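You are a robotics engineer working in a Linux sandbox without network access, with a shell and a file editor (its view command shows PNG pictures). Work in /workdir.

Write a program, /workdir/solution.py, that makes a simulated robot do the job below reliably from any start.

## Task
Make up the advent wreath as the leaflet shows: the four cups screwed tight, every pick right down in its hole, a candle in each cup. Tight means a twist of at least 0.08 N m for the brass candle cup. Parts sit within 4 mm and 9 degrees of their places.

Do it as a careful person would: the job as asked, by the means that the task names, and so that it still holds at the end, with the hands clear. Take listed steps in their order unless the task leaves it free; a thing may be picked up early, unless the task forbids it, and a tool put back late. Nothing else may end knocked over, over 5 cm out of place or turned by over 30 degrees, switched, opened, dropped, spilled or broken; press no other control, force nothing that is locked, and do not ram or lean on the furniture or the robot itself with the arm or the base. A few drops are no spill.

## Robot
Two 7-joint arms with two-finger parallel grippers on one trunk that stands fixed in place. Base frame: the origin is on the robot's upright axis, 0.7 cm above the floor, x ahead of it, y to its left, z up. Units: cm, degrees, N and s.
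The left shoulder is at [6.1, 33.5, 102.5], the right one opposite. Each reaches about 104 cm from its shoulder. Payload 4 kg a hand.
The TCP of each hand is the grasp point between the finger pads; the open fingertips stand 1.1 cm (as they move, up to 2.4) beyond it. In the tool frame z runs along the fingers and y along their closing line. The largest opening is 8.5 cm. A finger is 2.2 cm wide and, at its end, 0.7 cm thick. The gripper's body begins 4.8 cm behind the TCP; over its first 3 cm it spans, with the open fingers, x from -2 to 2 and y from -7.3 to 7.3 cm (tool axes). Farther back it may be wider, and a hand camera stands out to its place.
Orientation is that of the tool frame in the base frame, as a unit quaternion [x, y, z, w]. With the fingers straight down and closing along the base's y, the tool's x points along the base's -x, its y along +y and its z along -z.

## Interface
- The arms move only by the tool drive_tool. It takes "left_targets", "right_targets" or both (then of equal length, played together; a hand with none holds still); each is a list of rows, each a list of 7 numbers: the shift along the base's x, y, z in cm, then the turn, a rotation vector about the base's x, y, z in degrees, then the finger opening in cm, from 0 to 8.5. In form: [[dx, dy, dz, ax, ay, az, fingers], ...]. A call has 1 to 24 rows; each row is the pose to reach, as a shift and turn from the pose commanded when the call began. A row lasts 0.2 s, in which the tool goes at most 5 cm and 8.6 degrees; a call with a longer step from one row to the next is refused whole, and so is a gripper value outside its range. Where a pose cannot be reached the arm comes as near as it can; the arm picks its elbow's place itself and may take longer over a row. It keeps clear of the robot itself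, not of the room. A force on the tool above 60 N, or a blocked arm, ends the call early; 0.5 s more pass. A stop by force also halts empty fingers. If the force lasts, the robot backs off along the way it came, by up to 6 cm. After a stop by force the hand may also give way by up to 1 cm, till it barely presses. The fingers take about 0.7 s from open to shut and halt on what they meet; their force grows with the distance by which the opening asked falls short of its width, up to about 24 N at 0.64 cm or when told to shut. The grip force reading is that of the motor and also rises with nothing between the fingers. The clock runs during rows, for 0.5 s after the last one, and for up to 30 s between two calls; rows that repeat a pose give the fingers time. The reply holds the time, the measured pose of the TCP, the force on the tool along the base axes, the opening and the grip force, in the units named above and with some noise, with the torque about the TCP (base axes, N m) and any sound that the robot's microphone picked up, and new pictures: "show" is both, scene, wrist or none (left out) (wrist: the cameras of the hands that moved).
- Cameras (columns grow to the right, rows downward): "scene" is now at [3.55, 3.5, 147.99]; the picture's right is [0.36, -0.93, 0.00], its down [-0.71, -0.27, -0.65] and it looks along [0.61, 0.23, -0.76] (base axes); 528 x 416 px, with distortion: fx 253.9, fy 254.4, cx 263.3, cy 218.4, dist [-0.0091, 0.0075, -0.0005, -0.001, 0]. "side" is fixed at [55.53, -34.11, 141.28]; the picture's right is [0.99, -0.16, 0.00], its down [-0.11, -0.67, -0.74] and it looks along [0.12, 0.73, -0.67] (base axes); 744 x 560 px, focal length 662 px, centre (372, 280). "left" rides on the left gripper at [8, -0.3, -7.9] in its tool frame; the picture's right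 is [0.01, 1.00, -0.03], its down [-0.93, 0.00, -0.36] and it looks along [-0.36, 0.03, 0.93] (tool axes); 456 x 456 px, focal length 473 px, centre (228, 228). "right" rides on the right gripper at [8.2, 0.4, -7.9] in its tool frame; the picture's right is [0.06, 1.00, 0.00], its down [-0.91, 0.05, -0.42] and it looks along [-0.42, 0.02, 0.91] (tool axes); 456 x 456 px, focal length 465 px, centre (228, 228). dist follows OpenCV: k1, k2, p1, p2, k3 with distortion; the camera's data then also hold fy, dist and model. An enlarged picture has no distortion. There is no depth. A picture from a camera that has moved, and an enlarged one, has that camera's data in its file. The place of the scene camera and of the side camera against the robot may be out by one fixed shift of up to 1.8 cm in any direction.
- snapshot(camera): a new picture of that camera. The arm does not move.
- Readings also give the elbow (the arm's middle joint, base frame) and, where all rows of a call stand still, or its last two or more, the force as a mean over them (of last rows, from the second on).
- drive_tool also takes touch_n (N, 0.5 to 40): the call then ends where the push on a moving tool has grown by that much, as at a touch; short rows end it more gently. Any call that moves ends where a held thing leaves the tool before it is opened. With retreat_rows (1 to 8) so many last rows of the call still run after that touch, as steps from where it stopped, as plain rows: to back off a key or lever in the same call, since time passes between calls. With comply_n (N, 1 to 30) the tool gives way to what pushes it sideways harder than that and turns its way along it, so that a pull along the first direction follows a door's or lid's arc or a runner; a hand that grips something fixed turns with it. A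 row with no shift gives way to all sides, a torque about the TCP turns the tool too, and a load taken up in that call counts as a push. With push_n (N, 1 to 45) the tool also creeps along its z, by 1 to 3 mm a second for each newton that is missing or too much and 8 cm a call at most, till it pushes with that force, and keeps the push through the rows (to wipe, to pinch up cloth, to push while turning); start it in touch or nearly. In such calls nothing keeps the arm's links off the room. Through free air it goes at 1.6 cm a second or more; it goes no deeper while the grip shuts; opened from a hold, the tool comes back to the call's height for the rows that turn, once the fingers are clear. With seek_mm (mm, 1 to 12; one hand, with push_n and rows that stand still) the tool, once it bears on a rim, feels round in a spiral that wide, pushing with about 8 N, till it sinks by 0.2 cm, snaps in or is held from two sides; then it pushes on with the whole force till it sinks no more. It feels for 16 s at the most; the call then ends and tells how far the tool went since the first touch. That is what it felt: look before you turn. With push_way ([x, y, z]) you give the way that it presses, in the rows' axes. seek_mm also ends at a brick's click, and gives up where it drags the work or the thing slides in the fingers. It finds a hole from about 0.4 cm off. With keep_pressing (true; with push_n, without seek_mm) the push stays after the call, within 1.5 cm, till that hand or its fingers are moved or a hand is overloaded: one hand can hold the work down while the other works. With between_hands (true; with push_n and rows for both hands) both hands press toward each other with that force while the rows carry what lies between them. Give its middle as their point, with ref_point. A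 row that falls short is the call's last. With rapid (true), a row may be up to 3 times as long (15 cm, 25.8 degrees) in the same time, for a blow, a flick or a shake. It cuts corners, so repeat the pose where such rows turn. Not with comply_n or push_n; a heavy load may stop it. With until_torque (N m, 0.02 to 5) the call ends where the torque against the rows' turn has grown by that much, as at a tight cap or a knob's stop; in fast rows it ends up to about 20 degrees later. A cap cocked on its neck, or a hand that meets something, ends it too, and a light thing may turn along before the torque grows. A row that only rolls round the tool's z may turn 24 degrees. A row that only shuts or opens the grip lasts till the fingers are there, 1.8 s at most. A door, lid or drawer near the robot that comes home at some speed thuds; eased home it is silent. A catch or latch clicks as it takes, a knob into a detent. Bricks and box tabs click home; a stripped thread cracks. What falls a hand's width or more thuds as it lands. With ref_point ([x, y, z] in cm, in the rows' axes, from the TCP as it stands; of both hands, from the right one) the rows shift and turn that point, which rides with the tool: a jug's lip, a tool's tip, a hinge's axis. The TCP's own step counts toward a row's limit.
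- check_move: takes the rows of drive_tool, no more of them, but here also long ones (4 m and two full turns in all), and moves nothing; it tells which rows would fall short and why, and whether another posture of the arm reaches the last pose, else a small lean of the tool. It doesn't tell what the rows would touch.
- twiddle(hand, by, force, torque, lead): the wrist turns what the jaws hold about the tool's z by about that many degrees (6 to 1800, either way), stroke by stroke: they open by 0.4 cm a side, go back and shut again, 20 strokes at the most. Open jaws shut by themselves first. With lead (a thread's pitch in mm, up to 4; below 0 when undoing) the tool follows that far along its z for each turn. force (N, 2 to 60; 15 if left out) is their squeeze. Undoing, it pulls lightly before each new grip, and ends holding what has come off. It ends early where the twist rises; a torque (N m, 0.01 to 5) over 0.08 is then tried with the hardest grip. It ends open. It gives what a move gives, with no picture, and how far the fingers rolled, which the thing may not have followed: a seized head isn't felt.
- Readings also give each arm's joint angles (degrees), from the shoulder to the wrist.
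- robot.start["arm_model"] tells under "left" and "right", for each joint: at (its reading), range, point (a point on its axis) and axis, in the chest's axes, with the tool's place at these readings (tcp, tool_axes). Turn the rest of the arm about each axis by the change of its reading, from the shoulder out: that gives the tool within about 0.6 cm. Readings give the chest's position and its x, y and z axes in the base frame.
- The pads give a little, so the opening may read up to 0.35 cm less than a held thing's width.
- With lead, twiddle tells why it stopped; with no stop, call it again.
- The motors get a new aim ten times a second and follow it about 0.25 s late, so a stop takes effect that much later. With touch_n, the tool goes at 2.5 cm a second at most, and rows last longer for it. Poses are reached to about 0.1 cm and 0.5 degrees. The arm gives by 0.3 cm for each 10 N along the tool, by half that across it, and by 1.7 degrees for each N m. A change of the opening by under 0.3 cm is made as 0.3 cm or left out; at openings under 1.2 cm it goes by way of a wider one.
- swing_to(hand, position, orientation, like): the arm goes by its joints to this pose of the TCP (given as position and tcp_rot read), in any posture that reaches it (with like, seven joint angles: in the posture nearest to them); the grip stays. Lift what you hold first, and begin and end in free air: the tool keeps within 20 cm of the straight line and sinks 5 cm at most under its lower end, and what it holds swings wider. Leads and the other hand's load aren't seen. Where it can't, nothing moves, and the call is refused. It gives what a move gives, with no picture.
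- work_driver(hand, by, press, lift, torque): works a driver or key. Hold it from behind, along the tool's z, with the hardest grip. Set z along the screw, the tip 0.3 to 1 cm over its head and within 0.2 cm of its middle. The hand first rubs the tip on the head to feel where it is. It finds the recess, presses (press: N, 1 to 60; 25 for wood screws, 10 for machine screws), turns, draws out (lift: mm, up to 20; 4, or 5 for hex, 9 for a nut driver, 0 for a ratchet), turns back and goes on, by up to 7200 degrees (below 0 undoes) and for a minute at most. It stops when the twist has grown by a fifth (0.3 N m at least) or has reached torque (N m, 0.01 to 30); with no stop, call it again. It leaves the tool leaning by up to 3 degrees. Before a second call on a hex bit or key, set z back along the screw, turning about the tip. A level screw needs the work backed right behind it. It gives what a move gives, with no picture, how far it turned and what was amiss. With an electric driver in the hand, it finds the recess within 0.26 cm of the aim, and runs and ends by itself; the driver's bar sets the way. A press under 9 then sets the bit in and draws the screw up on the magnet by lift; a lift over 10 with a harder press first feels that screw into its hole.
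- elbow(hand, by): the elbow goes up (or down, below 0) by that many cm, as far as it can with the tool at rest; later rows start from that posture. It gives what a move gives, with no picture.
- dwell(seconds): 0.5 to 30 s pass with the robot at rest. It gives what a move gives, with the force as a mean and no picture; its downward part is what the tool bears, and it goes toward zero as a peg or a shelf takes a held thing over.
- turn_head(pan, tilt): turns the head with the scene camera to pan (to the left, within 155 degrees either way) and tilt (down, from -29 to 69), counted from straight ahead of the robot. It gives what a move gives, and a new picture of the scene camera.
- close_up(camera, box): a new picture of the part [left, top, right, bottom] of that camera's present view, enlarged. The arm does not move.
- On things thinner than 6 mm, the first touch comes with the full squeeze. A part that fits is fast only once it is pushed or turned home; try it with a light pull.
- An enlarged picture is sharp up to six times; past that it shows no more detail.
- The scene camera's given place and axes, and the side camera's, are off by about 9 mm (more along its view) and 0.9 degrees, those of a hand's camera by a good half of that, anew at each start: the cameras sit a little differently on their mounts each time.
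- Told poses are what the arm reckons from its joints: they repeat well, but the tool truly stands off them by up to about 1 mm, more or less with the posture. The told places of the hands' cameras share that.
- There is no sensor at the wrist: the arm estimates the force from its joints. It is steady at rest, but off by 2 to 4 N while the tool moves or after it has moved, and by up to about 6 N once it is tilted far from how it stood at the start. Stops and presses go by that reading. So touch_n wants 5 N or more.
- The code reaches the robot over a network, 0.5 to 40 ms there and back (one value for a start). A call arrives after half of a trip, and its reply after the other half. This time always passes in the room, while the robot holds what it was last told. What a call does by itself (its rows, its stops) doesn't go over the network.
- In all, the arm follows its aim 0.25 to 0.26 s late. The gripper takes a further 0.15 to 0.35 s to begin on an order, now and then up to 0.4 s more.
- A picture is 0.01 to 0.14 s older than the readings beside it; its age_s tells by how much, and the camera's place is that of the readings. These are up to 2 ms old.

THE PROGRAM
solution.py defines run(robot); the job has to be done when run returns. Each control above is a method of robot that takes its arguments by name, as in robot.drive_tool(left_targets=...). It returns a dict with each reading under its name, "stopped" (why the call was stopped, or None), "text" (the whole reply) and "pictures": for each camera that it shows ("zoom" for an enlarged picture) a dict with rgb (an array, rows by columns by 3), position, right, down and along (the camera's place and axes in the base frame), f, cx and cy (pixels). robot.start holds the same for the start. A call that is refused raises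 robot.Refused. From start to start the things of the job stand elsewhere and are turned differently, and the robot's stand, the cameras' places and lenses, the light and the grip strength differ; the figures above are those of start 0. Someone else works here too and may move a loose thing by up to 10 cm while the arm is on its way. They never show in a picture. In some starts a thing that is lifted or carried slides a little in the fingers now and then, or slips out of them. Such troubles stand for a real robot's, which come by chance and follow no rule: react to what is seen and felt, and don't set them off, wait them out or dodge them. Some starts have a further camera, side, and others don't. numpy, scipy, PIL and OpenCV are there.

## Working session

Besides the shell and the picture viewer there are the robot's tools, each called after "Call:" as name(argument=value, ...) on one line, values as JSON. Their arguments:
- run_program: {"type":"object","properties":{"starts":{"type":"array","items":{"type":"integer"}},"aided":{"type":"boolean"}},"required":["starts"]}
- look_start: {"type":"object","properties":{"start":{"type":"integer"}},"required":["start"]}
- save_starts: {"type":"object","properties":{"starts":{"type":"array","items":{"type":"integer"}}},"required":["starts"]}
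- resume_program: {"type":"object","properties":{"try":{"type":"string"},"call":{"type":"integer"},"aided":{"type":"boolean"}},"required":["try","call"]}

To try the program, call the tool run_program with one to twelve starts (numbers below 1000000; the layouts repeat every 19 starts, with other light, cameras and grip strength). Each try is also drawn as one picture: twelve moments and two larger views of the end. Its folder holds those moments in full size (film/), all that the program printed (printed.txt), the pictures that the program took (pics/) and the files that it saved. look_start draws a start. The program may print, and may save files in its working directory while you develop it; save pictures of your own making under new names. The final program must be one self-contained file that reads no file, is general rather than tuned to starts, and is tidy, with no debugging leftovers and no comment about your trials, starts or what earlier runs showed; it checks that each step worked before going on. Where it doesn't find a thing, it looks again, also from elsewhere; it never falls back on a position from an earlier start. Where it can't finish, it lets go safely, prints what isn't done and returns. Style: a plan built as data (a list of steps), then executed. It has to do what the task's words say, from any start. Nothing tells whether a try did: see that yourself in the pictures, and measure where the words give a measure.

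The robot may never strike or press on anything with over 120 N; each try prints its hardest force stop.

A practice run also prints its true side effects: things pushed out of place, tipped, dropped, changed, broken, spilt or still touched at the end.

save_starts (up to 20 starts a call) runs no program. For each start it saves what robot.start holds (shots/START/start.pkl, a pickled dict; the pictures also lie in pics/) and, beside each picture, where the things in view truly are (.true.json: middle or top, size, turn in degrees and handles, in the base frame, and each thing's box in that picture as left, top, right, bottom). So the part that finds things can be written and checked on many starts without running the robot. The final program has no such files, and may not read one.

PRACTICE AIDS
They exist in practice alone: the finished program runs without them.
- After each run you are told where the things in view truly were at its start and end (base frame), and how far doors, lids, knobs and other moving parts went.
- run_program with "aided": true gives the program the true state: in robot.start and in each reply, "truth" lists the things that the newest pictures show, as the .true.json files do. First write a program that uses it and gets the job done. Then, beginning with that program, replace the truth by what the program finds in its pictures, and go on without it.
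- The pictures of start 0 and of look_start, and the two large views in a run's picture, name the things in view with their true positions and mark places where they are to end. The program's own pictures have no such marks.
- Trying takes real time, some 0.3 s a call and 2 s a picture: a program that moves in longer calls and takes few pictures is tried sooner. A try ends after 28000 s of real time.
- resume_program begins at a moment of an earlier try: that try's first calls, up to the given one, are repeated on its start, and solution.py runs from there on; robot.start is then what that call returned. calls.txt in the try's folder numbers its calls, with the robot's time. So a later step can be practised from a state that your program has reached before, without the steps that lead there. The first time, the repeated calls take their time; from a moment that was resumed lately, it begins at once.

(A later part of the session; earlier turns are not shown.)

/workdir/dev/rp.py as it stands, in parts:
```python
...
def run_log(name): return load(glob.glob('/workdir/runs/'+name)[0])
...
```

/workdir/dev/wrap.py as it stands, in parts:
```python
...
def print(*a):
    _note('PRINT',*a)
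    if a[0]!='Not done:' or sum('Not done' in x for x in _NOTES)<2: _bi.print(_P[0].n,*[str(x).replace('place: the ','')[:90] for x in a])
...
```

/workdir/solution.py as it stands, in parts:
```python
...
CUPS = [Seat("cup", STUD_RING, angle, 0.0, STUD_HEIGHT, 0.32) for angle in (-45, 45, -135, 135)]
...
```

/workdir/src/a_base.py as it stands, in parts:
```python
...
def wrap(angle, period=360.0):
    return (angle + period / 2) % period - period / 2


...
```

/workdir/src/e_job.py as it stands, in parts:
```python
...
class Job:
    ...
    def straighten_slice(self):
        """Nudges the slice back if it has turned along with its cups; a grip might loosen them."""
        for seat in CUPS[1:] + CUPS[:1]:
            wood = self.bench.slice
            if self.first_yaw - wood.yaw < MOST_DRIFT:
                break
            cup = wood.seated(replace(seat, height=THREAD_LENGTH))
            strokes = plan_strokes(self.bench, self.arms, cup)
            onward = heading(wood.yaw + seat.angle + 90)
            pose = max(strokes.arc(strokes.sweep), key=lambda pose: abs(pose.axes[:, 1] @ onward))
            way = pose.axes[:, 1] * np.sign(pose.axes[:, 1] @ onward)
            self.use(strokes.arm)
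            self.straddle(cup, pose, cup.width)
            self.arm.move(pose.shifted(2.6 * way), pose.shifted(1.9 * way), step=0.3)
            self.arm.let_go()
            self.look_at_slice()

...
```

```bash
cd /workdir; cat src/a_base.py; cat src/c_arm.py
```

```text
"""Makes up the advent wreath: cups screwed on, picks pushed home, candles set in.

Units are cm, degrees, N and N m; places are in the robot's base frame.
"""
from contextlib import closing
from copy import copy
from dataclasses import dataclass, field, replace
from functools import cached_property, partial
from itertools import product
from statistics import median_high

import cv2
import numpy as np
from scipy.optimize import least_squares
from scipy.spatial.transform import Rotation

# ---------------------------------------------------------------- the kit
# Its proportions for a slice of 22 cm; the true size is measured at the start.
SLICE_RADIUS, SLICE_THICKNESS = 11.0, 5.0
INNER_RING, OUTER_RING, STUD_RING = 3.1, 8.4, 7.6
HOLE_RADIUS, HOLE_DEPTH = 0.27, 2.0
STUD_HEIGHT, THREAD_LENGTH, THREAD_PITCH = 0.8, 0.35, 0.1
CUP_HEIGHT, CUP_DEPTH, FLANGE_HEIGHT = 3.2, 2.0, 1.15
RACK_HEIGHT = 2.6
LEAFLET_WIDTH, LEAFLET_HEIGHT, LEAFLET_LEAN = 42.0, 28.0, 24.0


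@dataclass(frozen=True)
class Shape:
    pieces: tuple       # convex pieces from the foot up: a material and its (height, radius) steps
    grip_height: float
    grip_width: float
    rests: tuple        # its axis's angles from upright when it has fallen, the commonest first


STEM = ("leaf", ((0, 0.25), (2.2, 0.25)))
SHAPES = {
    "cup": Shape((("brass", ((0, 1.1), (0.55, 1.1))),
                  ("brass", ((0.55, 1.1), (0.85, 1.95), (1.15, 2.0))),
                  ("brass", ((1.15, 1.35), (3.2, 1.4)))), 2.1, 2.7, (105, 45, 175)),
    "ball": Shape((STEM, ("silver", ((2.3, 0.25), (2.42, 0.61), (2.77, 1.13), (3.3, 1.48),
                                     (3.9, 1.6), (4.5, 1.48), (5.03, 1.13), (5.38, 0.61),
                                     (5.5, 0.0)))), 3.9, 3.17, (69, 115, 150)),
    "cone": Shape((STEM, ("frost", ((2.2, 0.25), (2.4, 1.2), (3.0, 1.55), (3.7, 1.62), (4.9, 1.2),
                                    (5.8, 0.6), (6.1, 0.0)))), 3.8, 2.95, (90, 119)),
    "boxwood": Shape((STEM, ("leaf", ((2.2, 0.25), (2.6, 1.9), (3.1, 2.2), (3.9, 2.1),
                                      (4.9, 1.45), (5.4, 0.4)))), 3.8, 4.3, (55, 90, 127, 170)),
    "candle": Shape((("wax", ((0, 0.95), (0.2, 1.08), (2.0, 1.08))),
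                     ("wax", ((2.0, 1.08), (9.8, 1.08), (10.6, 0.6), (11.0, 0.1)))),
                    7.2, 2.16, (90,)),
}


@dataclass(frozen=True)
class Seat:
    """The place of one part on the slice."""
    kind: str
    radius: float
    angle: float        # from the side that faces the leaflet, toward the left
    height: float       # of the part's foot over the slice's top
    depth: float        # how far the part goes into or onto its seat
    catch: float        # how far it must sink to count as having found its seat

    def __str__(self):
        return f"the {self.kind} at {self.angle} degrees"

    @property
    def push(self):
        """How far a plain push takes the part; a cup's thread stops it early."""
        return self.depth - THREAD_LENGTH * (self.kind == "cup")


# ---------------------------------------------------------------- the plan
CUPS = [Seat("cup", STUD_RING, angle, 0.0, STUD_HEIGHT, 0.32) for angle in (-45, 45, -135, 135)]
PICKS = [Seat(kind, ring, angle, -HOLE_DEPTH, HOLE_DEPTH, 0.5)
         for kind, ring, angles in (("cone", INNER_RING, (0, 180)),
                                    ("ball", INNER_RING, (-90, 90)),
                                    ("boxwood", OUTER_RING, (0, 90, -90, 180)))
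         for angle in angles]
CANDLES = [Seat("candle", STUD_RING, cup.angle, CUP_HEIGHT - CUP_DEPTH, CUP_DEPTH, 0.8)
           for cup in CUPS]

# Each step names a method of Job and its arguments.
PLAN = [("find_slice",),
        ("gauge_slice", "left"),
        ("gauge_slice", "right"),
        ("survey",),
        *[(action, seat) for seat in CUPS for action in ("place", "tighten")],
        ("straighten_slice",),
        *[("place", seat) for seat in PICKS + CANDLES],
        ("check_wreath",)]

# ---------------------------------------------------------------- the robot
UPPER_ARM, FOREARM, WRIST_TO_TCP = 42.1, 31.4, 31.0
NEAREST_WRIST, FARTHEST_WRIST = 29.0, 71.5
MAX_OPENING = 8.5
WORK_HEIGHT = 80.0      # of things on a common table; it only sizes the first look
UP = np.array([0.0, 0.0, 1.0])


class Setback(Exception):
    """A step went wrong in a way that a fresh look and another try may mend."""


# ---------------------------------------------------------------- geometry
def norm(v):
    return np.linalg.norm(v, axis=-1)


def unit(v):
    return v / norm(v)[..., None]


def wrap(angle, period=360.0):
    return (angle + period / 2) % period - period / 2


def heading(azimuth):
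    a = np.radians(azimuth)
    return np.stack([np.cos(a), np.sin(a), np.zeros_like(a)], -1)


def azimuth_of(v):
    return np.degrees(np.arctan2(v[..., 1], v[..., 0]))


def circle(radius, count):
    return radius * heading(np.arange(count) * 360 / count)


def angle_between(a, b):
    return np.degrees(np.arctan2(norm(np.cross(a, b)), np.sum(a * b, -1)))


def turn(rotvec):
    return Rotation.from_rotvec(rotvec, degrees=True).as_matrix()


def rotvec_of(matrix):
    return Rotation.from_matrix(matrix).as_rotvec(degrees=True)


def swing(a, b):
    """The rotation vector that takes direction a to direction b by the shortest way."""
    axis = np.cross(a, b)
    return axis / max(norm(axis), 1e-9) * angle_between(a, b)


def tool_axes(azimuth, tilt=0.0, roll=0.0):
    """Fingers down with the camera toward the azimuth, then leaning that way, then rolled."""
    return Rotation.from_euler("ZYZ", [azimuth, 180 - tilt, 180 + roll], degrees=True).as_matrix()


@dataclass(frozen=True)
class Pose:
    place: np.ndarray
    axes: np.ndarray

    def __matmul__(self, other):
        return Pose(self.apply(other.place), self.axes @ other.axes)

    def apply(self, points):
        return points @ self.axes.T + self.place

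    def inverse(self):
        return Pose(-self.place @ self.axes, self.axes.T)

    def shifted(self, by):
        return Pose(self.place + by, self.axes)

    def turned(self, rotvec, pivot):
        matrix = turn(rotvec)
        return Pose(pivot + matrix @ (self.place - pivot), matrix @ self.axes)

    def is_near(self, other, distance=12.0, angle=20.0):
        gap = self.inverse() @ other
        return norm(gap.place) < distance and norm(rotvec_of(gap.axes)) < angle

    @property
    def lean(self):
        return angle_between(self.axes[:, 2], -UP)

    @property
    def way_out(self):
        """The steepest way up that keeps a thing between the open fingers clear of them."""
        return unit(UP - self.axes[2, 1] * self.axes[:, 1])

    @property
    def wrist(self):
        return self.place - WRIST_TO_TCP * self.axes[:, 2]


@dataclass(eq=False)
class Part:
    kind: str
    scale: float
    foot: np.ndarray
    axis: np.ndarray = field(default_factory=UP.copy)

    @property
    def pieces(self):
        return [(material, self.scale * np.array(steps))
                for material, steps in SHAPES[self.kind].pieces]

    @property
    def profile(self):
        return np.vstack([steps for _, steps in self.pieces])

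    @property
    def radius(self):
        return self.profile[:, 1].max()

    @property
    def width(self):
        return self.scale * SHAPES[self.kind].grip_width

    @property
    def middle(self):
        """The point on the axis that the fingers close on."""
        return self.at(SHAPES[self.kind].grip_height)

    @property
    def anchors(self):
        """Points on the axis, enough of them to stand for the whole body."""
        return [self.at(h) for h in (2, 4.5, 7, 9.5)] if self.kind == "candle" else [self.middle]

    @property
    def lowest(self):
        return self.rings(32)[..., 2].min()

    @property
    def upright(self):
        return angle_between(self.axis, UP) < 15

    @property
    def leeway(self):
        """How much wider than the part the fingers open; a fallen part may lie in a tight spot."""
        return 1.6 if self.upright else 0.8

    @property
    def unseen_slide(self):
        """How far the part may slide in the fingers unseen; plain wax gives no sign of it."""
        return 3.0 if self.kind == "candle" else 0.0

    def at(self, height):
        return self.foot + self.scale * height * self.axis

    def moved(self, pose):
        return Part(self.kind, self.scale, pose.apply(self.foot), pose.axes @ self.axis)

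    def shifted(self, by):
        return replace(self, foot=self.foot + by)

    def put_on(self, spot):
        """The part, leaning as it does, on that spot of a table."""
        return self.shifted(spot - np.r_[self.skin().mean(axis=0)[:2], self.lowest])

    def stood_up(self):
        return Part(self.kind, self.scale, self.middle - norm(self.middle - self.foot) * UP)

    def rings(self, count, profile=None):
        """Points round the part's surface: one ring for each step of the profile."""
        height, radius = (self.profile if profile is None else profile).T[..., None, None]
        round_about = circle(1.0, count) @ turn(swing(UP, self.axis)).T
        return self.foot + height * self.axis + radius * round_about

    def skin(self, count=8):
        height, radius = self.profile.T
        steps = np.union1d(height, np.arange(0, height[-1], 12 / count))
        return self.rings(count, np.c_[steps, np.interp(steps, height, radius)]).reshape(-1, 3)

    def distance(self, points):
        """How far the points are from the part; below 0 inside it."""
        along = (points - self.foot) @ self.axis
        out = norm(points - self.foot - along[..., None] * self.axis)
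        profile = self.profile
        return np.min([cylinder_distance(out, along, (r0 + r1) / 2, h0, h1)
                       for (h0, r0), (h1, r1) in zip(profile, profile[1:])], axis=0)


def cylinder_distance(out, along, radius, low, high):
    side, end = out - radius, np.maximum(low - along, along - high)
    return np.hypot(np.maximum(side, 0), np.maximum(end, 0)) + np.minimum(np.maximum(side, end), 0)


@dataclass(frozen=True)
class Slice:
    centre: np.ndarray      # of the top face
    yaw: float              # toward hole number 0 of either ring
    scale: float

    def at(self, radius, angle):
        return self.centre + self.scale * radius * heading(self.yaw + angle)

    def seated(self, seat):
        """The part as it is to stand in that seat."""
        foot = self.at(seat.radius, seat.angle) + self.scale * seat.height * UP
        return Part(seat.kind, self.scale, foot)

    def is_under(self, point):
        return norm((point - self.centre)[:2]) < self.radius

    @property
    def holes(self):
        return np.vstack([self.at(ring, 90.0 * np.arange(4)) for ring in (INNER_RING, OUTER_RING)])

    @property
    def radius(self):
        return self.scale * SLICE_RADIUS

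    @property
    def table_height(self):
        return self.centre[2] - self.scale * SLICE_THICKNESS


def fingertip_reach(opening):
    """How far the fingertips stand beyond the TCP."""
    return np.sqrt(32.66 - (opening / 2 - 0.6) ** 2) - 3.315


def finger_points(opening):
    """A cloud of points on each of the two fingers, in the tool frame."""
    tip, gap = fingertip_reach(opening), opening / 2
    sections = ((0, 0.7, 1.1), (0.7, 1.2, 1.1), (1.6, 1.45, 1.1), (2.6, 1.55, 1.1),
                (3.6, 1.8, 1.2), (4.6, 2.9, 1.4), (6.0, 3.2, 1.6))
    return np.array([[(x * half_width, side * (gap + y * thickness), tip - back)
                      for (back, thickness, half_width), x, y
                      in product(sections, (-1, 0, 1), (0, 1))] for side in (-1, 1)])


def hand_points(opening):
    """Points on the fingers, the gripper's body, the camera and the wrist, in the tool frame."""
    body = product((-2, 2), (-7, -4.5, -2, 0, 2, 4.5, 7), (-5, -8))
    camera = product((5, 7.5, 10), (-2.2, 0, 2.2), (-7, -10.5))
    wrist = [circle(radius, 8) + z * UP
             for z, radius in ((-9, 4.5), (-13, 6.5), (-18, 7.5), (-25, 5), (-31, 5))]
    return np.vstack([*finger_points(opening), *body, *camera, *wrist])


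# ---------------------------------------------------------------- one arm
class Arm:
    """Moves one hand and takes pictures with its camera."""

    def __init__(self, robot, name, readings):
        self.robot, self.name, self.readings = robot, name, readings
        self.side = 1 if name == "left" else -1
        chest = Pose(np.array(readings["chest position"]), np.array(readings["chest axes"]).T)
        self.shoulder = chest.apply(np.array(readings["arm_model"][name]["point"][1]))
        self.home = Pose(self.shoulder + [30, 0, 3], tool_axes(0, 5))
        self.aim = self.pose    # the pose that was last commanded
        self.opening = MAX_OPENING
        self.load = None        # the held part, in the tool frame
        self.unreached = []     # steep poses that the arm has failed to reach
        picture = View.of(readings["pictures"][name])
        self.lens = replace(picture, pose=self.pose.inverse() @ picture.pose)
        self.correction = Pose(np.zeros(3), np.eye(3))
        self.wood_colour = None

    # ---- readings
    def reading(self, key):
        return np.array(self.readings[f"{self.name}_{key}"])

    @property
    def pose(self):
        axes = Rotation.from_quat(self.reading("tcp_rot")).as_matrix()
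        return Pose(self.reading("position"), axes)

    @property
    def width(self):
        return float(self.reading("width"))

    @property
    def twist(self):
        return self.reading("wrist_torque")[2]

    @property
    def held(self):
        return self.load.moved(self.pose)

    def bulk(self):
        """Points on the hand and on what it holds, in the tool frame."""
        clouds, load = [hand_points(max(self.opening, self.width))], self.load
        if load:
            clouds += [load.skin(), load.rings(8)[0] - load.unseen_slide * load.axis]
        return np.vstack(clouds)

    def call(self, control, **arguments):
        try:
            reply = getattr(self.robot, control)(**arguments)
        except self.robot.Refused as refusal:
            raise Setback(f"{control} was refused: {refusal}") from refusal
        self.readings.update(reply)
        return reply

    # ---- reach
    def bearing(self, point):
        return azimuth_of(point - self.shoulder)

    def lean_and_twist(self, pose):
        """The tool's lean from straight down, and its camera's azimuth before that lean.

        The azimuth is counted so that it never passes the stop of the last joint."""
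        lean = swing(-UP, pose.axes[:, 2])
        bearing = self.bearing(pose.wrist)
        return lean, bearing + wrap(azimuth_of(turn(-lean) @ pose.axes[:, 0]) - bearing)

    def posture(self, pose):
        """Joint angles that give about this pose with the elbow up."""
        span = pose.wrist - self.shoulder
        length = np.clip(norm(span), NEAREST_WRIST, UPPER_ARM + FOREARM - 0.1)
        at_shoulder, at_elbow = np.degrees(np.arccos([
            (UPPER_ARM ** 2 + length ** 2 - FOREARM ** 2) / (2 * UPPER_ARM * length),
            (length ** 2 - UPPER_ARM ** 2 - FOREARM ** 2) / (2 * UPPER_ARM * FOREARM)]))
        raised, bearing = angle_between(span, UP) - at_shoulder, azimuth_of(span)
        pitch = np.degrees(np.arctan2(pose.axes[:, 2] @ heading(bearing), pose.axes[2, 2])) % 360
        twist = self.lean_and_twist(pose)[1] - bearing
        return np.array([-self.side * bearing, raised, 0.0, at_elbow, 0.0,
                         pitch - raised - at_elbow, -self.side * twist])

    def strain(self, pose):
        """How awkward the pose is for the arm; infinite if it is out of reach."""
        span, lean = pose.wrist - self.shoulder, pose.lean
        if not (NEAREST_WRIST < norm(span) < FARTHEST_WRIST and span[0] > 18 and lean < 62):
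            return np.inf
        _, raised, _, at_elbow, _, bend, twist = self.posture(pose)
        forearm = tool_axes(azimuth_of(span), 180 - raised - at_elbow)[:, 2] @ pose.axes
        last_joint = azimuth_of(forearm) if angle_between(forearm, UP) > 25 else twist
        from_other_hand = np.array([pose.place, pose.wrist])[:, :2] - self.home.place[:2] * [1, -1]
        if not -15 < bend < 108 or max(abs(twist), abs(last_joint)) > 150:
            return np.inf
        if norm(from_other_hand).min() < 19 or any(map(pose.is_near, self.unreached)):
            return np.inf
        stretch = max(norm(span) - FARTHEST_WRIST + 5, NEAREST_WRIST + 5 - norm(span), 0)
        return (twist / 60) ** 2 * (1 + lean / 15) + (lean / 28) ** 2 + (stretch / 4) ** 2

    def leaned_into_reach(self, pose, pivot):
        """The pose, leaned about the pivot as far as it takes to bring the wrist within reach."""
        step = np.cross(heading(self.bearing(pivot)), UP)
        for _ in range(45):
            if norm(pose.wrist - self.shoulder) < FARTHEST_WRIST + 0.5:
                break
            pose = pose.turned(step, pivot)
        return pose

    # ---- moves
    def line(self, start, end, step=4.5):
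        """Poses from start to end, close enough together for one row each."""
        (lean0, twist0), (lean1, twist1) = self.lean_and_twist(start), self.lean_and_twist(end)
        angle = norm(lean1 - lean0) + abs(twist1 - twist0)
        count = int(np.ceil(max(norm(end.place - start.place) / step, angle / 8, 1)))
        return [Pose(start.place + t * (end.place - start.place),
                     turn(lean0 + t * (lean1 - lean0)) @ tool_axes(twist0 + t * (twist1 - twist0)))
                for t in np.arange(1, count + 1) / count]

    def follow(self, poses, **options):
        """Drives through the poses; returns why it stopped early, or an empty text."""
        for first in range(0, len(poses), 24):
            batch = poses[first:first + 24]
            rows = [[*map(float, pose.place - self.aim.place),
                     *map(float, rotvec_of(pose.axes @ self.aim.axes.T)), float(self.opening)]
                    for pose in batch]
            reply = self.call("drive_tool", **{f"{self.name}_targets": rows}, **options)
            stopped = reply["stopped"] or ""
            self.aim = self.pose if stopped else batch[-1]
            if self.load and ("left the tool" in stopped or self.width < 0.5 * self.load.width):
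                kind, self.load = self.load.kind, None
                raise Setback(f"the {kind} slipped out of the fingers")
            if stopped:
                return stopped
        return ""

    def move(self, *waypoints, step=4.5):
        """Goes through free air by way of the waypoints, and checks that the hand got there."""
        corners = [self.aim, *waypoints]
        poses = [pose for a, b in zip(corners, waypoints) for pose in self.line(a, b, step)]
        stopped = self.follow(poses + poses[-1:])
        self.aim = self.pose
        if stopped or not self.pose.is_near(poses[-1], 1.0, 4):
            if poses[-1].lean > 25:
                self.unreached.append(poses[-1])
            raise Setback(f"the {self.name} hand fell short ({stopped or 'out of reach'})")

    def raised(self, pose, by):
        return self.leaned_into_reach(pose.shifted(by * UP), pose.place + by * UP)

    def feel(self, end, step, force=6):
        """Goes toward the pose until something is touched; tells whether it was."""
        return bool(self.follow(self.line(self.aim, end, step), touch_n=force))

    def fingers(self, opening):
        self.opening = min(opening, MAX_OPENING)
        if self.follow([self.aim]) and self.follow([self.aim]):
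            raise Setback(f"the {self.name} fingers were stopped")

    def let_go(self):
        """Opens the fingers a little and lifts them off."""
        self.load = None
        self.fingers(self.width + 1.0)
        self.move(self.raised(self.pose, 5.5), step=2)

    def swing_home(self):
        self.call("swing_to", hand=self.name, position=self.home.place.tolist(),
                  orientation=Rotation.from_matrix(self.home.axes).as_quat().tolist(),
                  like=self.posture(self.home).tolist())
        self.aim = self.pose

    # ---- pictures
    def camera(self, pose):
        return pose @ self.lens.pose @ self.correction

    def viewpoint(self, target, distance, axes):
        """The tool's pose with these axes that has the target in the middle of the picture."""
        return Pose(target - self.camera(Pose(np.zeros(3), axes)).apply(distance * UP), axes)

    def view_from(self, pose):
        """The camera as it is at that pose of the tool, with what hides part of its picture."""
        clouds = [*finger_points(self.width), *([self.load.skin()] if self.load else [])]
        return replace(self.lens, pose=self.camera(pose), wood=self.wood_colour,
                       blockers=tuple(pose.apply(cloud) for cloud in clouds))

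    def picture(self):
        return View.of(self.call("snapshot", camera=self.name)["pictures"][self.name])

    def look(self):
        picture = self.picture()
        return replace(self.view_from(self.pose), rgb=picture.rgb,
                       pose=picture.pose @ self.correction)
```

```bash
cd /workdir; cat src/d_grips.py
```

```text
# ---------------------------------------------------------------- grips, strokes and viewpoints
LEAST_TURNING, MOST_TURNING = 720, 2200     # a cup gets tight somewhere between these
PROOF_ANGLE = 45                            # one and a half of its facets


@dataclass(frozen=True)
class Transfer:
    """A way to take a part with one hand and to bring it to its goal."""
    cost: float
    arm: Arm
    take: Pose
    give: Pose
    width: float
    goal: Part


def by_flange(part, tilt):
    """Fingers that come from a cup's underside can only take it by its flange."""
    return part.kind == "cup" and abs(tilt) > 115


def grip_pose(part, azimuth, tilt):
    """The tool holding the part, with its fingers leaning by the tilt from the part's axis."""
    axes = turn(swing(UP, part.axis)) @ tool_axes(azimuth, tilt)
    point, inset = part.middle, 1.3 if part.kind == "candle" else 1.0
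    if part.kind == "cup":
        inset = 0.7
        over_flange = 0 if by_flange(part, tilt) else 0.2 + abs(part.axis @ axes) @ [1.1, 0, inset]
        point = part.at(FLANGE_HEIGHT) + over_flange * part.axis
    fingertip = point[2] + inset * axes[2, 2] - 1.1 * abs(axes[2, 0])
    off_ground = 0 if part.upright else max(0, part.lowest + 0.35 - fingertip)
    return Pose(point + off_ground * UP - axes[:, 2] * (fingertip_reach(part.width) - inset), axes)


def room_for(bench, poses, opening):
    """The room round the hand as it comes down to each of the poses."""
    points = np.array([pose.apply(hand_points(opening)) for pose in poses])
    ways_out = np.array([[pose.way_out] for pose in poses])
    return bench.clearance(np.hstack([points, points + 2 * ways_out]))


def crampedness(room):
    return 60 * max(0, 0.8 - room) ** 2 if room > -0.1 else np.inf


def best_grip(bench, arm, part, tilt, opening):
    """The cost and the pose of the handiest grip with that tilt."""
    first, step = (bench.slice.yaw, 9) if abs(part.axis[2]) > 0.8 else (azimuth_of(part.axis), 180)
    poses = [grip_pose(part, first + angle, tilt) for angle in range(0, 360, step)]
    options = [(max(arm.strain(pose), arm.strain(pose.shifted(6 * UP))), pose) for pose in poses]
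    best = (np.inf, None)
    for strain, pose in sorted(options, key=lambda option: option[0]):
        if strain >= best[0]:
            break
        cost = strain + crampedness(room_for(bench, [pose], opening)[0])
        if cost < best[0]:
            best = (cost, pose)
    return best


def plan_transfer(bench, arms, part, goal, tilts=range(-55, 56, 5)):
    """The handiest way to bring the part to its goal, or None."""
    best = None
    if bench.clearance(goal.skin() + 2.2 * UP * goal.upright) < -0.3:
        return None
    for tilt, arm in product(sorted(tilts, key=abs), arms):
        base = (tilt / 28) ** 2 * (1 if tilt >= 0 else 2) * goal.upright
        if best and base > best.cost:
            continue
        width = 2 * part.radius if by_flange(part, tilt) else part.width
        taking, take = best_grip(bench, arm, part, tilt, width + part.leeway)
        giving, give = best_grip(bench, arm, goal, tilt, width + 1.0) if take else (0, None)
        if give and not (best and best.cost < base + taking + giving):
            best = Transfer(base + taking + giving, arm, take, give, width, goal)
    return best


def plan_regrip(bench, arms, part, goal):
    """A way to put the part down so that it can then be brought to its goal, or None."""
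    axes = [UP] if part.kind in ("cup", "candle") else []
    lean = next(rest for rest in SHAPES[part.kind].rests
                if angle_between(part.axis, UP) - rest < 112)
    lying = turn(lean * np.cross(UP, circle(1.0, 12))) @ UP
    axes += sorted(lying, key=lambda axis: axis @ goal.foot)
    for axis, spot in product(axes, bench.free_spots()):
        rest = replace(part, axis=axis).put_on(spot)
        first = plan_transfer(bench, arms, part, rest, range(-170, 171, 10))
        if first and plan_transfer(bench, arms, rest, goal):
            return first
    return None


def loose_grip(part, point, axes):
    """The tool with these axes round that point of the part, and the width that it closes on."""
    across, along, _ = ((part.skin(24) - point) @ axes).T
    ends = np.percentile(along[abs(across) < 1.4], [0, 100])
    width = np.ptp(ends)
    pose = Pose(point + axes @ [0, ends.mean(), 1.0 - fingertip_reach(width)], axes)
    too_low = part.lowest + 0.3 - pose.apply(finger_points(width))[..., 2].min()
    return pose.shifted(np.clip(too_low, 0, 0.6) * UP), width


def plan_rescue(bench, arms, part):
    """A way to lift a fallen part out of a tight spot, closing on it in any direction, or None.

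    It is put down with its top toward the robot, as far as that can be done."""
    if part.upright:
        return None
    rests = []
    for spot, angle in product(bench.free_spots(), range(-180, 180, 30)):
        rest = replace(part, axis=turn(angle * UP) @ part.axis).put_on(spot)
        if part.distance(spot) > 2 and bench.clearance(rest.skin()) > 0.3:
            rests.append((10 + 10 * rest.axis[:2] @ unit(spot[:2]), angle, rest))
    rests.sort(key=lambda option: option[0])
    best = None
    for point, azimuth, lean in product(part.anchors, range(0, 360, 15),
                                        [0 * UP, *circle(12, 6), *circle(26, 12), *circle(40, 12)]):
        take, width = loose_grip(part, point, turn(lean) @ tool_axes(azimuth))
        arm = min(arms, key=lambda arm: arm.strain(take))
        cost = arm.strain(take) + 3 * width
        if cost > (best.cost if best else 50) or width > 1.6 * part.width:
            continue
        cost += crampedness(room_for(bench, [take], width + part.leeway)[0])
        for askew, angle, rest in rests:
            if cost + askew >= (best.cost if best else np.inf):
                break
            give = take.turned(angle * UP, part.foot).shifted(rest.foot - part.foot)
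            total = (cost + askew + arm.strain(give)
                     + crampedness(room_for(bench, [give], width + 1)[0]))
            if total < (best.cost if best else np.inf):
                best = Transfer(total, arm, take, give, width, rest)
    return best


def plan_handling(bench, arms, part, goal):
    """The part's next move toward its goal, by the first arm if it can, or None."""
    bench = bench.without(part)
    return (plan_transfer(bench, arms[:1], part, goal) or plan_transfer(bench, arms[1:], part, goal)
            or plan_regrip(bench, arms, part, goal) or plan_rescue(bench, arms, part))


@dataclass
class Strokes:
    """Turns a cup clockwise about its own axis, whichever way the fingers lean."""
    arm: Arm
    cup: Part
    start: Pose
    sweep: float            # of one stroke
    turned: float = 0.0     # since the cup was set on its stud
    angle: float = 0.0      # within the present stroke
    idle_twists: list = field(default_factory=list)     # torque readings with no load

    def pose(self, angle, lift=0.0):
        sunk = min(THREAD_PITCH * self.turned / 360, THREAD_LENGTH)
        return self.start.turned(-angle * UP, self.cup.foot).shifted((lift - sunk) * UP)

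    def arc(self, end, lift=0.0):
        pace = 120 / max(15, self.start.lean)
        count = int(np.ceil(abs(end - self.angle) / pace))
        return [self.pose(angle, lift) for angle in np.linspace(self.angle, end, count + 1)]

    def turn_to(self, end, **options):
        arm = self.arm
        arm.follow(self.arc(end) + [self.pose(end)], **options)
        now = arm.lean_and_twist(self.start)[1] - arm.lean_and_twist(arm.aim)[1]
        self.turned, self.angle = self.turned + max(now - self.angle, 1), now
        if arm.width < 0.75 * self.cup.width:
            raise Setback("the fingers have slipped off the cup")

    def regrip(self):
        self.arm.fingers(self.cup.width + 2.0)
        self.arm.follow(self.arc(0, lift=0.4) + 2 * [self.pose(0)])
        self.arm.fingers(0)
        self.angle = 0.0

    def stands_fast(self):
        """Twists on in small steps, and tells whether the cup withstands that.

        A tight cup pries the jaws apart with its facets, which takes about 0.2 N m,
        or else it resists with so much that the noisy torque reading is sure to show it."""
        arm, narrowest, idle, loads = self.arm, self.arm.width, np.median(self.idle_twists), []
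        for angle in np.arange(self.angle + 5, self.sweep + 1, 5):
            self.turn_to(angle)
            narrowest = min(narrowest, arm.width)
            loads.append(arm.twist - idle)
            if arm.width > narrowest + 0.06 or sum(loads[-3:]) > 1:
                return True
            if 5 * len(loads) >= PROOF_ANGLE and sum(loads[-2:]) < 0.3:
                break
        self.idle_twists += list(idle + loads)
        return False

    def run_down(self):
        while self.turned < MOST_TURNING:
            nearly_down = self.turned >= LEAST_TURNING
            if self.sweep - self.angle < (PROOF_ANGLE if nearly_down else 15):
                self.regrip()
            self.idle_twists.append(self.arm.twist)
            if nearly_down and self.stands_fast():
                return
            self.turn_to(self.sweep, until_torque=0.2 if nearly_down else 0.35)
            if self.turned < LEAST_TURNING:
                self.idle_twists.append(self.arm.twist)
        raise Setback("the cup does not get tight")


def plan_strokes(bench, arms, cup):
    """The strokes with the widest sweep and the least lean that there is room for."""
    bench, options = bench.without(cup), []
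    for arm, tilt in product(arms, range(0, 46, 5)):
        widest = 130 if tilt <= 10 else 70
        angles = np.arange(-widest, widest + 1, 10.0)
        poses = [grip_pose(cup, arm.bearing(cup.foot) + angle, tilt) for angle in angles]
        free = room_for(bench, poses, cup.width + 2.0) > 0.4
        free &= [np.isfinite(arm.strain(pose.shifted(2 * unit(pose.wrist - arm.shoulder))))
                 and np.isfinite(arm.strain(pose.shifted(5 * UP))) for pose in poses]
        start = angles[~free & (angles >= 0)].min(initial=widest + 10) - 10
        end = angles[~free & (angles <= 0)].max(initial=-widest - 10) + 10
        if start - end > PROOF_ANGLE:
            cost = 600 / (start - end) + (tilt / 20) ** 2
            options.append((cost, Strokes(arm, cup, poses[list(angles).index(start)], start - end)))
    if not options:
        raise Setback("there is no room to turn the cup")
    return min(options, key=lambda option: option[0])[1]


def first_clear(bench, arm, options, room):
    """The clear poses among the (cost, pose) options, the cheapest first."""
    for cost, pose in sorted(options, key=lambda option: option[0]):
        if np.isfinite(cost) and bench.clearance(pose.apply(arm.bulk())) > room:
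            yield pose


def plan_view(bench, arm, target, distance, other=None):
    """A pose from which the hand looks down at the target; well apart from the other view."""
    options = []
    for aside, tilt, roll in product(range(-60, 61, 30), range(-16, 57, 8), range(-90, 91, 45)):
        pose = arm.viewpoint(target, distance, tool_axes(arm.bearing(target) + aside, tilt, roll))
        way = arm.camera(pose).axes[:, 2]
        cost = (angle_between(way, -UP) / (25 if other else 10)) ** 2 + 0.5 * arm.strain(pose)
        if other:
            cost += ((angle_between(way, other.pose.axes[:, 2]) - 32) / 7) ** 2
        options.append((cost, pose))
    return next(first_clear(bench, arm, options, 2.0), None)


def plan_sighting(bench, arm, pose, target):
    """A pose near this one from which the camera sees the target past the held part, or None."""
    options = []
    for offset in product(range(-3, 7, 3), range(-6, 7, 2), range(6, 23, 2)):
        there = Pose(target - pose.axes @ offset, pose.axes)
        way = there.place - pose.place
        options.append((way[2] + 0.3 * norm(way), arm.leaned_into_reach(there, target)))
    for there in first_clear(bench, arm, options, 1.2):
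        view = arm.view_from(there)
        if (angle_between(view.pose.place - target, UP) < 50 and np.isfinite(arm.strain(there))
                and view.shows(target + np.vstack([circle(2.4, 8), circle(1, 4)])).all()):
            return there
    return None


class Search:
    """Keeps the odds of where a seat truly is, as an offset from where it was seen."""

    def __init__(self, along, lever):
        """A part that swings in the fingers takes its foot along that way, by that lever."""
        cells = np.mgrid[-1.2:1.21:0.04, -1.2:1.21:0.04].T
        self.offsets = np.dstack([cells, np.zeros(cells.shape[:2])])
        local = self.offsets @ np.array([along, np.cross(UP, along)]).T
        self.odds = sum(share / np.prod(spread) * np.exp(-0.5 * norm(local / spread) ** 2)
                        for share, spread in ((0.7, (0.12, 0.1)), (0.15, (0.3, 0.3)),
                                              (0.15, (0.15 + 0.06 * lever, 0.12))))

    def likeliest(self):
        catch = blurred(self.odds, 1.5)
        return self.offsets[np.unravel_index(catch.argmax(), catch.shape)]

    def missed(self, offset):
        self.odds *= 1 - 0.9 * np.exp(-(norm((self.offsets - offset)[..., :2]) / 0.11) ** 3)
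```

```bash
cd /workdir/dev; cat > t_nudge.py <<'E'
from rp import *
for run in sys.argv[1:]:
    L=run_log(run); ns=[n for n,l in enumerate(L) if 'straighten_slice' in l['stack']]
    print(run)
    if not ns: continue
    last=None
    for n in range(ns[0]-2,ns[-1]+1):
        l=L[n]; T=l['reply'].get('truth')
        if not T: continue
        s=[t for t in T if 'large' in t['name']]
        if not s: continue
        s=s[0]; cs=[t for t in T if 'cup' in t['name']]
        row=f"slice {np.round(s['centre'],1)} yaw {s['yaw']:.1f} cups "+' '.join(f"{wrap(c['yaw']-s['yaw']):.1f}/z{c['centre'][2]-s['centre'][2]:.2f}" for c in cs)
        if row!=last: print('  ',n,row)
        last=row
E
python3 t_nudge.py 029_start117 029_start121 029_start123 029_start125 029_start127 029_start88
```

```text
029_start117
   351 slice [66.4 12.5 76.4] yaw -96.0 cups 75.0/z3.90 -140.0/z3.90 -170.0/z3.90
   356 slice [66.1 13.  76.4] yaw -92.0 cups 75.0/z3.90 -140.0/z3.90 -169.0/z3.90
   364 slice [66.4 12.5 76.4] yaw -87.0 cups 75.0/z3.90 -140.0/z3.90 -170.0/z3.90
   372 slice [65.9 12.1 76.4] yaw -83.0 cups 75.0/z3.90 -140.0/z3.90 -170.0/z3.90
029_start121
   411 slice [72.9  5.  75.8] yaw -12.0 cups 89.0/z3.50 84.0/z3.50 56.0/z3.50
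   416 slice [72.7  5.7 75.8] yaw -6.0 cups 89.0/z3.50 84.0/z3.50 56.0/z3.50
   424 slice [73.   5.1 75.8] yaw 0.0 cups 88.0/z3.50 83.0/z3.50 55.0/z3.50
   432 slice [72.5  4.8 75.8] yaw 5.0 cups 88.0/z3.50 83.0/z3.50 55.0/z3.50
   440 slice [73.   5.2 75.8] yaw 10.0 cups 89.0/z3.50 84.0/z3.50 56.0/z3.50
029_start123
   470 slice [72.8 23.9 77.8] yaw -88.0 cups 48.0/z3.90 176.0/z3.90 -174.0/z3.90
   475 slice [72.4 24.4 77.8] yaw -83.0 cups 48.0/z3.90 176.0/z3.90 -175.0/z3.90
   484 slice [72.8 23.9 77.8] yaw -78.0 cups 48.0/z3.90 176.0/z3.90 -175.0/z3.90
   492 slice [72.4 23.5 77.8] yaw -74.0 cups 48.0/z3.90 177.0/z3.90 -174.0/z3.90
029_start125
   420 slice [75.9 14.9 76.6] yaw -91.0 cups -7.0/z3.80 86.0/z3.80 -76.0/z3.80
   425 slice [75.7 15.4 76.6] yaw -87.0 cups -7.0/z3.80 86.0/z3.80 -76.0/z3.80
   433 slice [76.1 14.9 76.6] yaw -82.0 cups -7.0/z3.80 86.0/z3.80 -77.0/z3.80
   441 slice [75.7 14.5 76.6] yaw -78.0 cups -7.0/z3.80 86.0/z3.80 -76.0/z3.80
   449 slice [76.  14.9 76.6] yaw -74.0 cups -7.0/z3.80 86.0/z3.80 -77.0/z3.80
029_start127
   401 slice [ 66.9 -10.5  77. ] yaw -115.0 cups 21.0/z3.50 53.0/z3.50 -126.0/z3.50
   406 slice [66.9 -9.9 77. ] yaw -111.0 cups 22.0/z3.50 53.0/z3.50 -126.0/z3.50
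   414 slice [ 67.  -10.5  77. ] yaw -106.0 cups 21.0/z3.50 53.0/z3.50 -126.0/z3.50
   422 slice [ 66.3 -10.7  77. ] yaw -100.0 cups 21.0/z3.50 53.0/z3.50 -126.0/z3.50
   430 slice [ 66.9 -10.4  77. ] yaw -95.0 cups 22.0/z3.50 54.0/z3.50 -125.0/z3.50
029_start88
   476 slice [70.1 -0.7 76.6] yaw -85.0 cups 19.0/z4.00 17.0/z4.00 -131.0/z4.00
   481 slice [69.9 -0.1 76.6] yaw -81.0 cups 19.0/z4.00 17.0/z4.00 -131.0/z4.00
   490 slice [70.4 -0.6 76.6] yaw -77.0 cups 19.0/z4.00 17.0/z4.00 -131.0/z4.00
   499 slice [70.1 -1.  76.6] yaw -73.0 cups 19.0/z4.00 17.0/z4.00 -131.0/z4.00
   508 slice [70.5 -0.5 76.6] yaw -69.0 cups 20.0/z4.00 17.0/z4.00 -131.0/z4.00
```

```bash
cd /workdir; python3 - <<'E'
p='src/e_job.py'; s=open(p).read()
a="        for seat in CUPS[1:] + CUPS[:1]:\n"
assert a in s
s=s.replace(a,"        for seat in 2 * (CUPS[1:] + CUPS[:1]):\n")
open(p,'w').write(s)
E
./build.sh; python3 dev/lint.py; tail -15 solution.py; grep -n -i -E "truth|open\(|pickle|debug|start [0-9]" solution.py; cat src/b1_view.py src/b3_parts.py
```

```text
1875 solution.py
undefined set()
unused ['run']
long []
                self.place(seat)

    def check_wreath(self):
        self.make_sure(PICKS + CANDLES)


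def run(robot):
    job, steps = Job(robot), list(PLAN)
    while steps and job.carry_out(*steps[0]):
        steps.pop(0)
    job.finish()
    for step in steps:
        print("Not done:", *step)
    if not steps:
        print("The wreath is made up.")
# ---------------------------------------------------------------- pictures
def blurred(image, sigma):
    return cv2.GaussianBlur(np.float32(image), (0, 0), max(sigma, 0.3))


def disc(diameter):
    return cv2.getStructuringElement(cv2.MORPH_ELLIPSE, (int(diameter) | 1,) * 2)


def ramp(value, low, high):
    return np.clip((value - low) / (high - low), 0.0, 1.0)


def sample(image, pixels):
    """The image's values at the pixels, interpolated."""
    flat = np.float32(pixels).reshape(-1, pixels.shape[-2], 2)
    values = cv2.remap(image, flat, None, cv2.INTER_LINEAR, borderMode=cv2.BORDER_REPLICATE)
    return values.reshape(pixels.shape[:-1] + image.shape[2:])


def peaks(image, spacing, count):
    """The pixels of the image's highest peaks, the highest first."""
    rows, columns = np.nonzero((image == cv2.dilate(image, disc(2 * spacing))) & (image > 0))
    return np.c_[columns, rows][np.argsort(-image[rows, columns])[:count]].astype(float)


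@dataclass(frozen=True)
class View:
    """A picture with its camera; pixel (0, 0) is the middle of the top left pixel."""
    rgb: np.ndarray
    pose: Pose
    focal: float
    centre: np.ndarray
    wood: np.ndarray = None     # the colour that this camera gives to the slice's top
    blockers: tuple = ()        # clouds of points on the two fingers and on what else is in front

    @staticmethod
    def of(picture):
        axes = np.array([picture["right"], picture["down"], picture["along"]], float).T
        pose = Pose(np.array(picture["position"], float), Rotation.from_matrix(axes).as_matrix())
        return View(np.asarray(picture["rgb"]), pose, float(picture["f"]),
                    np.array([picture["cx"], picture["cy"]]) - 0.5)

    @property
    def size(self):
        return np.array(self.rgb.shape[1::-1])

    def project(self, points):
        local = (points - self.pose.place) @ self.pose.axes
        return self.centre + self.focal * local[..., :2] / np.maximum(local[..., 2:], 0.1)

    def rays(self, pixels):
        flat = (pixels - self.centre) / self.focal
        return unit(np.concatenate([flat, np.ones_like(flat[..., :1])], -1) @ self.pose.axes.T)

    def on_level(self, pixels, height):
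        """Where the pixels' rays meet the level plane at that height."""
        rays = self.rays(pixels)
        return self.pose.place + rays * (height - self.pose.place[2]) / rays[..., 2:]

    def pixels_per_cm(self, point):
        return self.focal / ((point - self.pose.place) @ self.pose.axes[:, 2])

    def shows(self, points):
        return sample(self.clear, self.project(points)) > 0.9

    def amount(self, material, points):
        return sample(self.stuff[material], self.project(points))

    def box_round(self, point, radius):
        half = np.minimum(radius * self.pixels_per_cm(point) / self.size[1], 0.5) * self.size
        middle = np.clip(self.project(point), half, self.size - half)
        return [int(round(x)) for x in (*(middle - half), *(middle + half))]

    def mask(self, clouds):
        """1 on the convex hulls of the clouds of points, 0 elsewhere."""
        mask = np.zeros(self.rgb.shape[:2], np.uint8)
        for cloud in clouds:
            corners = np.int32(16 * np.clip(self.project(cloud.reshape(-1, 3)), -5000, 5000))
            cv2.fillConvexPoly(mask, cv2.convexHull(corners), 1, shift=4)
        return mask

    @cached_property
    def clear(self):
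        """0 where the picture is blocked and along its border, 1 elsewhere."""
        free = 1 - cv2.dilate(self.mask(self.blockers), disc(13))
        return np.float32(np.pad(free[2:-2, 2:-2], 2))

    @cached_property
    def tones(self):
        """The logarithms of red, green and blue, each 0 on the slice's wood."""
        return np.float32(np.log(blurred(self.rgb, 0.9) / self.wood + 0.03))

    @cached_property
    def contrast(self):
        """The square of the tones' slope round each pixel."""
        down, right = np.gradient(self.tones, axis=(0, 1))
        return blurred((right ** 2 + down ** 2).sum(axis=-1), 1.0)

    @cached_property
    def grain(self):
        """The direction across the edge at each pixel, as a vector of twice that angle."""
        down, right = np.gradient(self.tones, axis=(0, 1))
        doubled = blurred(np.stack([right ** 2 - down ** 2, 2 * right * down], 2).sum(axis=-1), 1.0)
        return doubled / (self.contrast + 3 * np.median(self.contrast) + 1e-6)[..., None]

    @cached_property
    def stuff(self):
        """For each material, how much each pixel looks like it, from 0 to 1."""
        red, green, blue = np.moveaxis(self.tones, -1, 0)
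        red, blue, light = red - green, blue - green, np.exp(green)
        wax = ramp(red + 0.4 * blue, 0.3, 0.7)
        leaf = ramp(red, -0.08, -0.2) * ramp(blue, 0.2, 0.08) * ramp(light, 0.7, 0.5)
        yellow = ramp(blue, -0.15, -0.35) * (1 - leaf) * (1 - wax)
        glare = ramp(light, 1.05, 1.2) * ramp(np.hypot(red, blue), 0.05, 0.09)
        grey = ramp(blue - red, 0.12, 0.28) * ramp(blue - red, 0.62, 0.5) * (1 - leaf)
        brown = ramp(light, 0.4, 0.28) * ramp(abs(blue - red - 0.15), 0.22, 0.14) * (1 - leaf)
        busy = cv2.erode(cv2.dilate(ramp(np.sqrt(self.contrast), 0.05, 0.1), disc(25)), disc(31))
        return {"brass": np.maximum(yellow, glare),
                "wax": wax,
                "leaf": leaf,
                "silver": busy * grey,
                "frost": busy * np.maximum(grey, brown),
                "paper": grey * ramp(light, 0.35, 0.5),
                "rack": ramp(abs(red - 0.14), 0.14, 0.08) * ramp(abs(blue + 0.05), 0.2, 0.14)}

# ---------------------------------------------------------------- seeing the parts
# The ways in which a fit may move a part: each is a shift and a turn.
SLIDE = [(1, 0, 0, 0, 0, 0), (0, 1, 0, 0, 0, 0)]
RISE = [(0, 0, 0.7, 0, 0, 0)]
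LEAN = [(0, 0, 0, 25, 0, 0), (0, 0, 0, 0, 25, 0), (0, 0, 0, 0, 0, 25)]
GREY_KINDS = ("ball", "cone")       # much else in a room is grey, so these take more proof


def pieces_in_view(view, part):
    """Each piece's material and surface, nearest first; an upright part's lowest is hidden."""
    pieces = [(material, part.rings(32, steps).reshape(-1, 3))
              for material, steps in part.pieces[int(part.upright):]]
    return pieces[::-1] if (view.pose.place - part.middle) @ part.axis > 0 else pieces


def outline(view, part):
    """The part's edges in the picture, piece by piece: (material, points, outward directions)."""
    nearer = []
    for material, cloud in pieces_in_view(view, part):
        order = cv2.convexHull(np.float32(view.project(cloud)), returnPoints=False).ravel()
        corners = cloud[np.r_[order, order[0]]] - view.pose.place
        sides = unit(np.cross(corners[1:], corners[:-1]))
        lengths = np.r_[0, np.cumsum(norm(np.diff(unit(corners), axis=0)) * norm(corners[1:]))]
        at = np.arange(0.05, lengths[-1], 0.2)
        rays = np.stack([np.interp(at, lengths, values) for values in corners.T], -1)
        shown = view.shows(rays + view.pose.place)
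        for other in nearer:
            shown &= (rays @ other.T).max(axis=1) > 0.03
        nearer.append(sides)
        if shown.any():
            outward = sides[np.searchsorted(lengths, at[shown]) - 1]
            yield material, rays[shown] + view.pose.place, outward


def match(view, material, points, outward, width):
    """How much the picture looks like an edge of that material at each point, up to 2.

    Silver mirrors its surroundings at its rim, so its colour counts for little."""
    on = view.project(points)
    step = view.project(points + width * outward) - on
    right, down = np.moveaxis(unit(step), -1, 0)
    grain, stuff = sample(view.grain, on), view.stuff[material]
    change = sample(stuff, on - step) - sample(stuff, on + step)
    return (grain[..., 0] * (right ** 2 - down ** 2) + grain[..., 1] * 2 * right * down
            + change * (0.2 if material == "silver" else 1.0))


def fitted(part, views, ways, reaches=(0.6, 0.4, 0.25, 0.15, 0.1, 0.06)):
    """The part, moved in those ways till its edges match the pictures."""
    scatter = np.random.default_rng(0).normal(size=(100, len(ways)))
    scatter = np.vstack([scatter, -scatter])
    for reach in reaches:
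        shifts, leans = np.hsplit(reach * scatter @ ways, 2)
        leans = leans - np.outer(leans @ part.axis, part.axis)
        scores = -1e-3 * norm(scatter)
        for view in views:
            for material, points, outward in outline(view, part):
                moved = (points - part.middle) @ turn(-leans) + part.middle + shifts[:, None]
                scores += match(view, material, moved, outward, 0.1 + 0.7 * reach).sum(axis=1)
        best = np.argsort(-scores)[:4]
        shift, lean = shifts[best].mean(axis=0), leans[best].mean(axis=0)
        part = part.moved(Pose(shift, np.eye(3)).turned(lean, part.middle + shift))
    return part


def coverage(view, part):
    """The area of the part's picture in square cm, and how much of it shows the right material."""
    free, sums = view.clear > 0, np.zeros(2)
    for material, cloud in pieces_in_view(view, part):
        mask = free & (view.mask([cloud]) > 0)
        sums += np.count_nonzero(mask), view.stuff[material][mask].sum()
        free &= ~mask
    return sums / view.pixels_per_cm(part.middle) ** 2


def edge_support(view, part):
    """The length of the part's edges in the picture in cm, and the sum of their match."""
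    matches = np.concatenate([match(view, *piece, 0.2) for piece in outline(view, part)] + [[0]])
    return 0.2 * np.array([len(matches), matches.sum()])


def sharpness(views, part):
    """The mean match of the part's edges."""
    length, matched = np.sum([edge_support(view, part) for view in views], axis=0)
    return matched / length


def merit(views, part):
    """How well the part, just so, accounts for the pictures."""
    total = 0.0
    for view in views:
        total += coverage(view, part) @ [-1, 2] + edge_support(view, part) @ [-0.5, 1]
        if part.kind == "boxwood":
            berries = np.vdot(view.mask([part.skin()]), view.stuff["wax"])
            facing = unit(view.pose.place - part.middle) @ part.axis
            total += 3 * facing * (min(berries / view.pixels_per_cm(part.middle) ** 2, 1.5) - 0.7)
    return total / len(views)


def glitters_like(kind, view, point):
    """Balls and cones are both grey: a ball is smooth but for its glints, a cone is all tips."""
    if kind not in GREY_KINDS:
        return True
    size = view.pixels_per_cm(point)
    blue = cv2.getRectSubPix(view.tones, (int(1.8 * size),) * 2, tuple(view.project(point)))[..., 2]
    sparkle = np.percentile(cv2.morphologyEx(blue, cv2.MORPH_TOPHAT, disc(size)), 97)
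    common, rare = np.log(np.percentile(abs(blue - blurred(blue, 0.08 * size)), [55, 99]) + 1e-5)
    return sparkle > 0.33 and (blue.max() + 0.31 * rare - 0.68 * common > 1.88) == (kind == "ball")


def in_sight(view, part, share=0.8):
    return view.shows(part.rings(8, part.pieces[-1][1])).mean() > share


def is_there(views, part, strictness=1.0):
    """Whether the pictures show the part; a ball mirrors its surroundings, so less will do."""
    share, edges = (0.3, 0.25) if part.kind == "ball" else (0.4, 0.6)
    area, right = np.sum([coverage(view, part) for view in views], axis=0)
    return right > share * area and sharpness(views, part) > strictness * edges


def slippage(before, now, part):
    """How far the held part has slid down since the earlier picture of the same hand."""
    before, now = (replace(now, rgb=view.rgb, blockers=now.blockers[:2]) for view in (before, now))
    points, slides = part.skin(96), np.arange(0, 2.5, 0.1)
    was, found = [sample(view.grain, view.project(cloud)) * view.shows(cloud)[..., None]
                  for view, cloud in ((before, points), (now, points - slides[:, None, None] * UP))]
    return slides[np.argmax((was * found).sum(axis=(1, 2)) * (1 - 0.05 * slides))]


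def roundness(view, radius):
    """How well a circle of so many pixels round each pixel follows the picture's edges."""
    down, right = np.mgrid[-int(radius) - 3:int(radius) + 4, -int(radius) - 3:int(radius) + 4]
    ring = ramp(abs(np.hypot(right, down) / radius - 0.95), 0.12, 0.0)
    doubled = 2 * np.arctan2(down, right)
    return sum(cv2.filter2D(view.grain[..., i] * view.clear, -1, ring * wave(doubled) / ring.sum())
               for i, wave in enumerate((np.cos, np.sin)))


def blobs(view, part):
    """The pixels at which a part like this one, about as far away, may be."""
    radius = part.radius * view.pixels_per_cm(part.middle)
    stuff = view.stuff[part.pieces[-1][0]] * view.clear
    amount = blurred(stuff, 0.4 * radius)
    likeness = amount - cv2.blur(stuff, (int(5 * radius),) * 2) + roundness(view, radius)
    return peaks(np.where((amount > 0.4) & (likeness > 0.55), likeness, 0), radius, 10)


def rested(part, view, pixel, levels):
    """The part on the pixel's ray, in each way that it can rest on one of the levels."""
    return [part.shifted(view.on_level(pixel, level + anchor[2] - part.lowest) - anchor)
            for level, anchor in product(levels, part.anchors)]


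def recognise(views, like, pixel, levels):
    """The part of that kind at this pixel of the first view, or None.

    It is taken to stand upright unless another posture fits clearly better."""
    def placed(axis):
        """The part on each of the levels, the one whose colours fit best first."""
        return sorted(rested(replace(like, axis=axis), views[0], pixel, levels),
                      key=lambda part: sum(coverage(view, part) @ [0.4, -1] for view in views))

    ways, worth = SLIDE + RISE * (len(views) > 1), partial(merit, views)
    best = max((fitted(part, views, ways) for part in placed(UP)[:3]), key=worth)
    if len(views) > 1 or sharpness(views, best) < 1.15:
        axes = [turn(circle(tilt, 12)) @ UP for tilt in SHAPES[like.kind].rests]
        rough = sorted((fitted(placed(axis)[0], views, ways + LEAN, (0.5, 0.3))
                        for axis in np.vstack(axes)), key=worth)
        other = max((fitted(part, views, ways + LEAN) for part in rough[-3:] + [best]), key=worth)
        if other.upright:
            best = max(best, fitted(other.stood_up(), views, ways), key=worth)
        if worth(other) > worth(best) + 2.5:
            best = other
    strictness = 1.5 if best.upright and best.kind in GREY_KINDS else 1.0
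    glitters = any(glitters_like(best.kind, view, best.middle) for view in views)
    return best if glitters and is_there(views, best, strictness) else None
```

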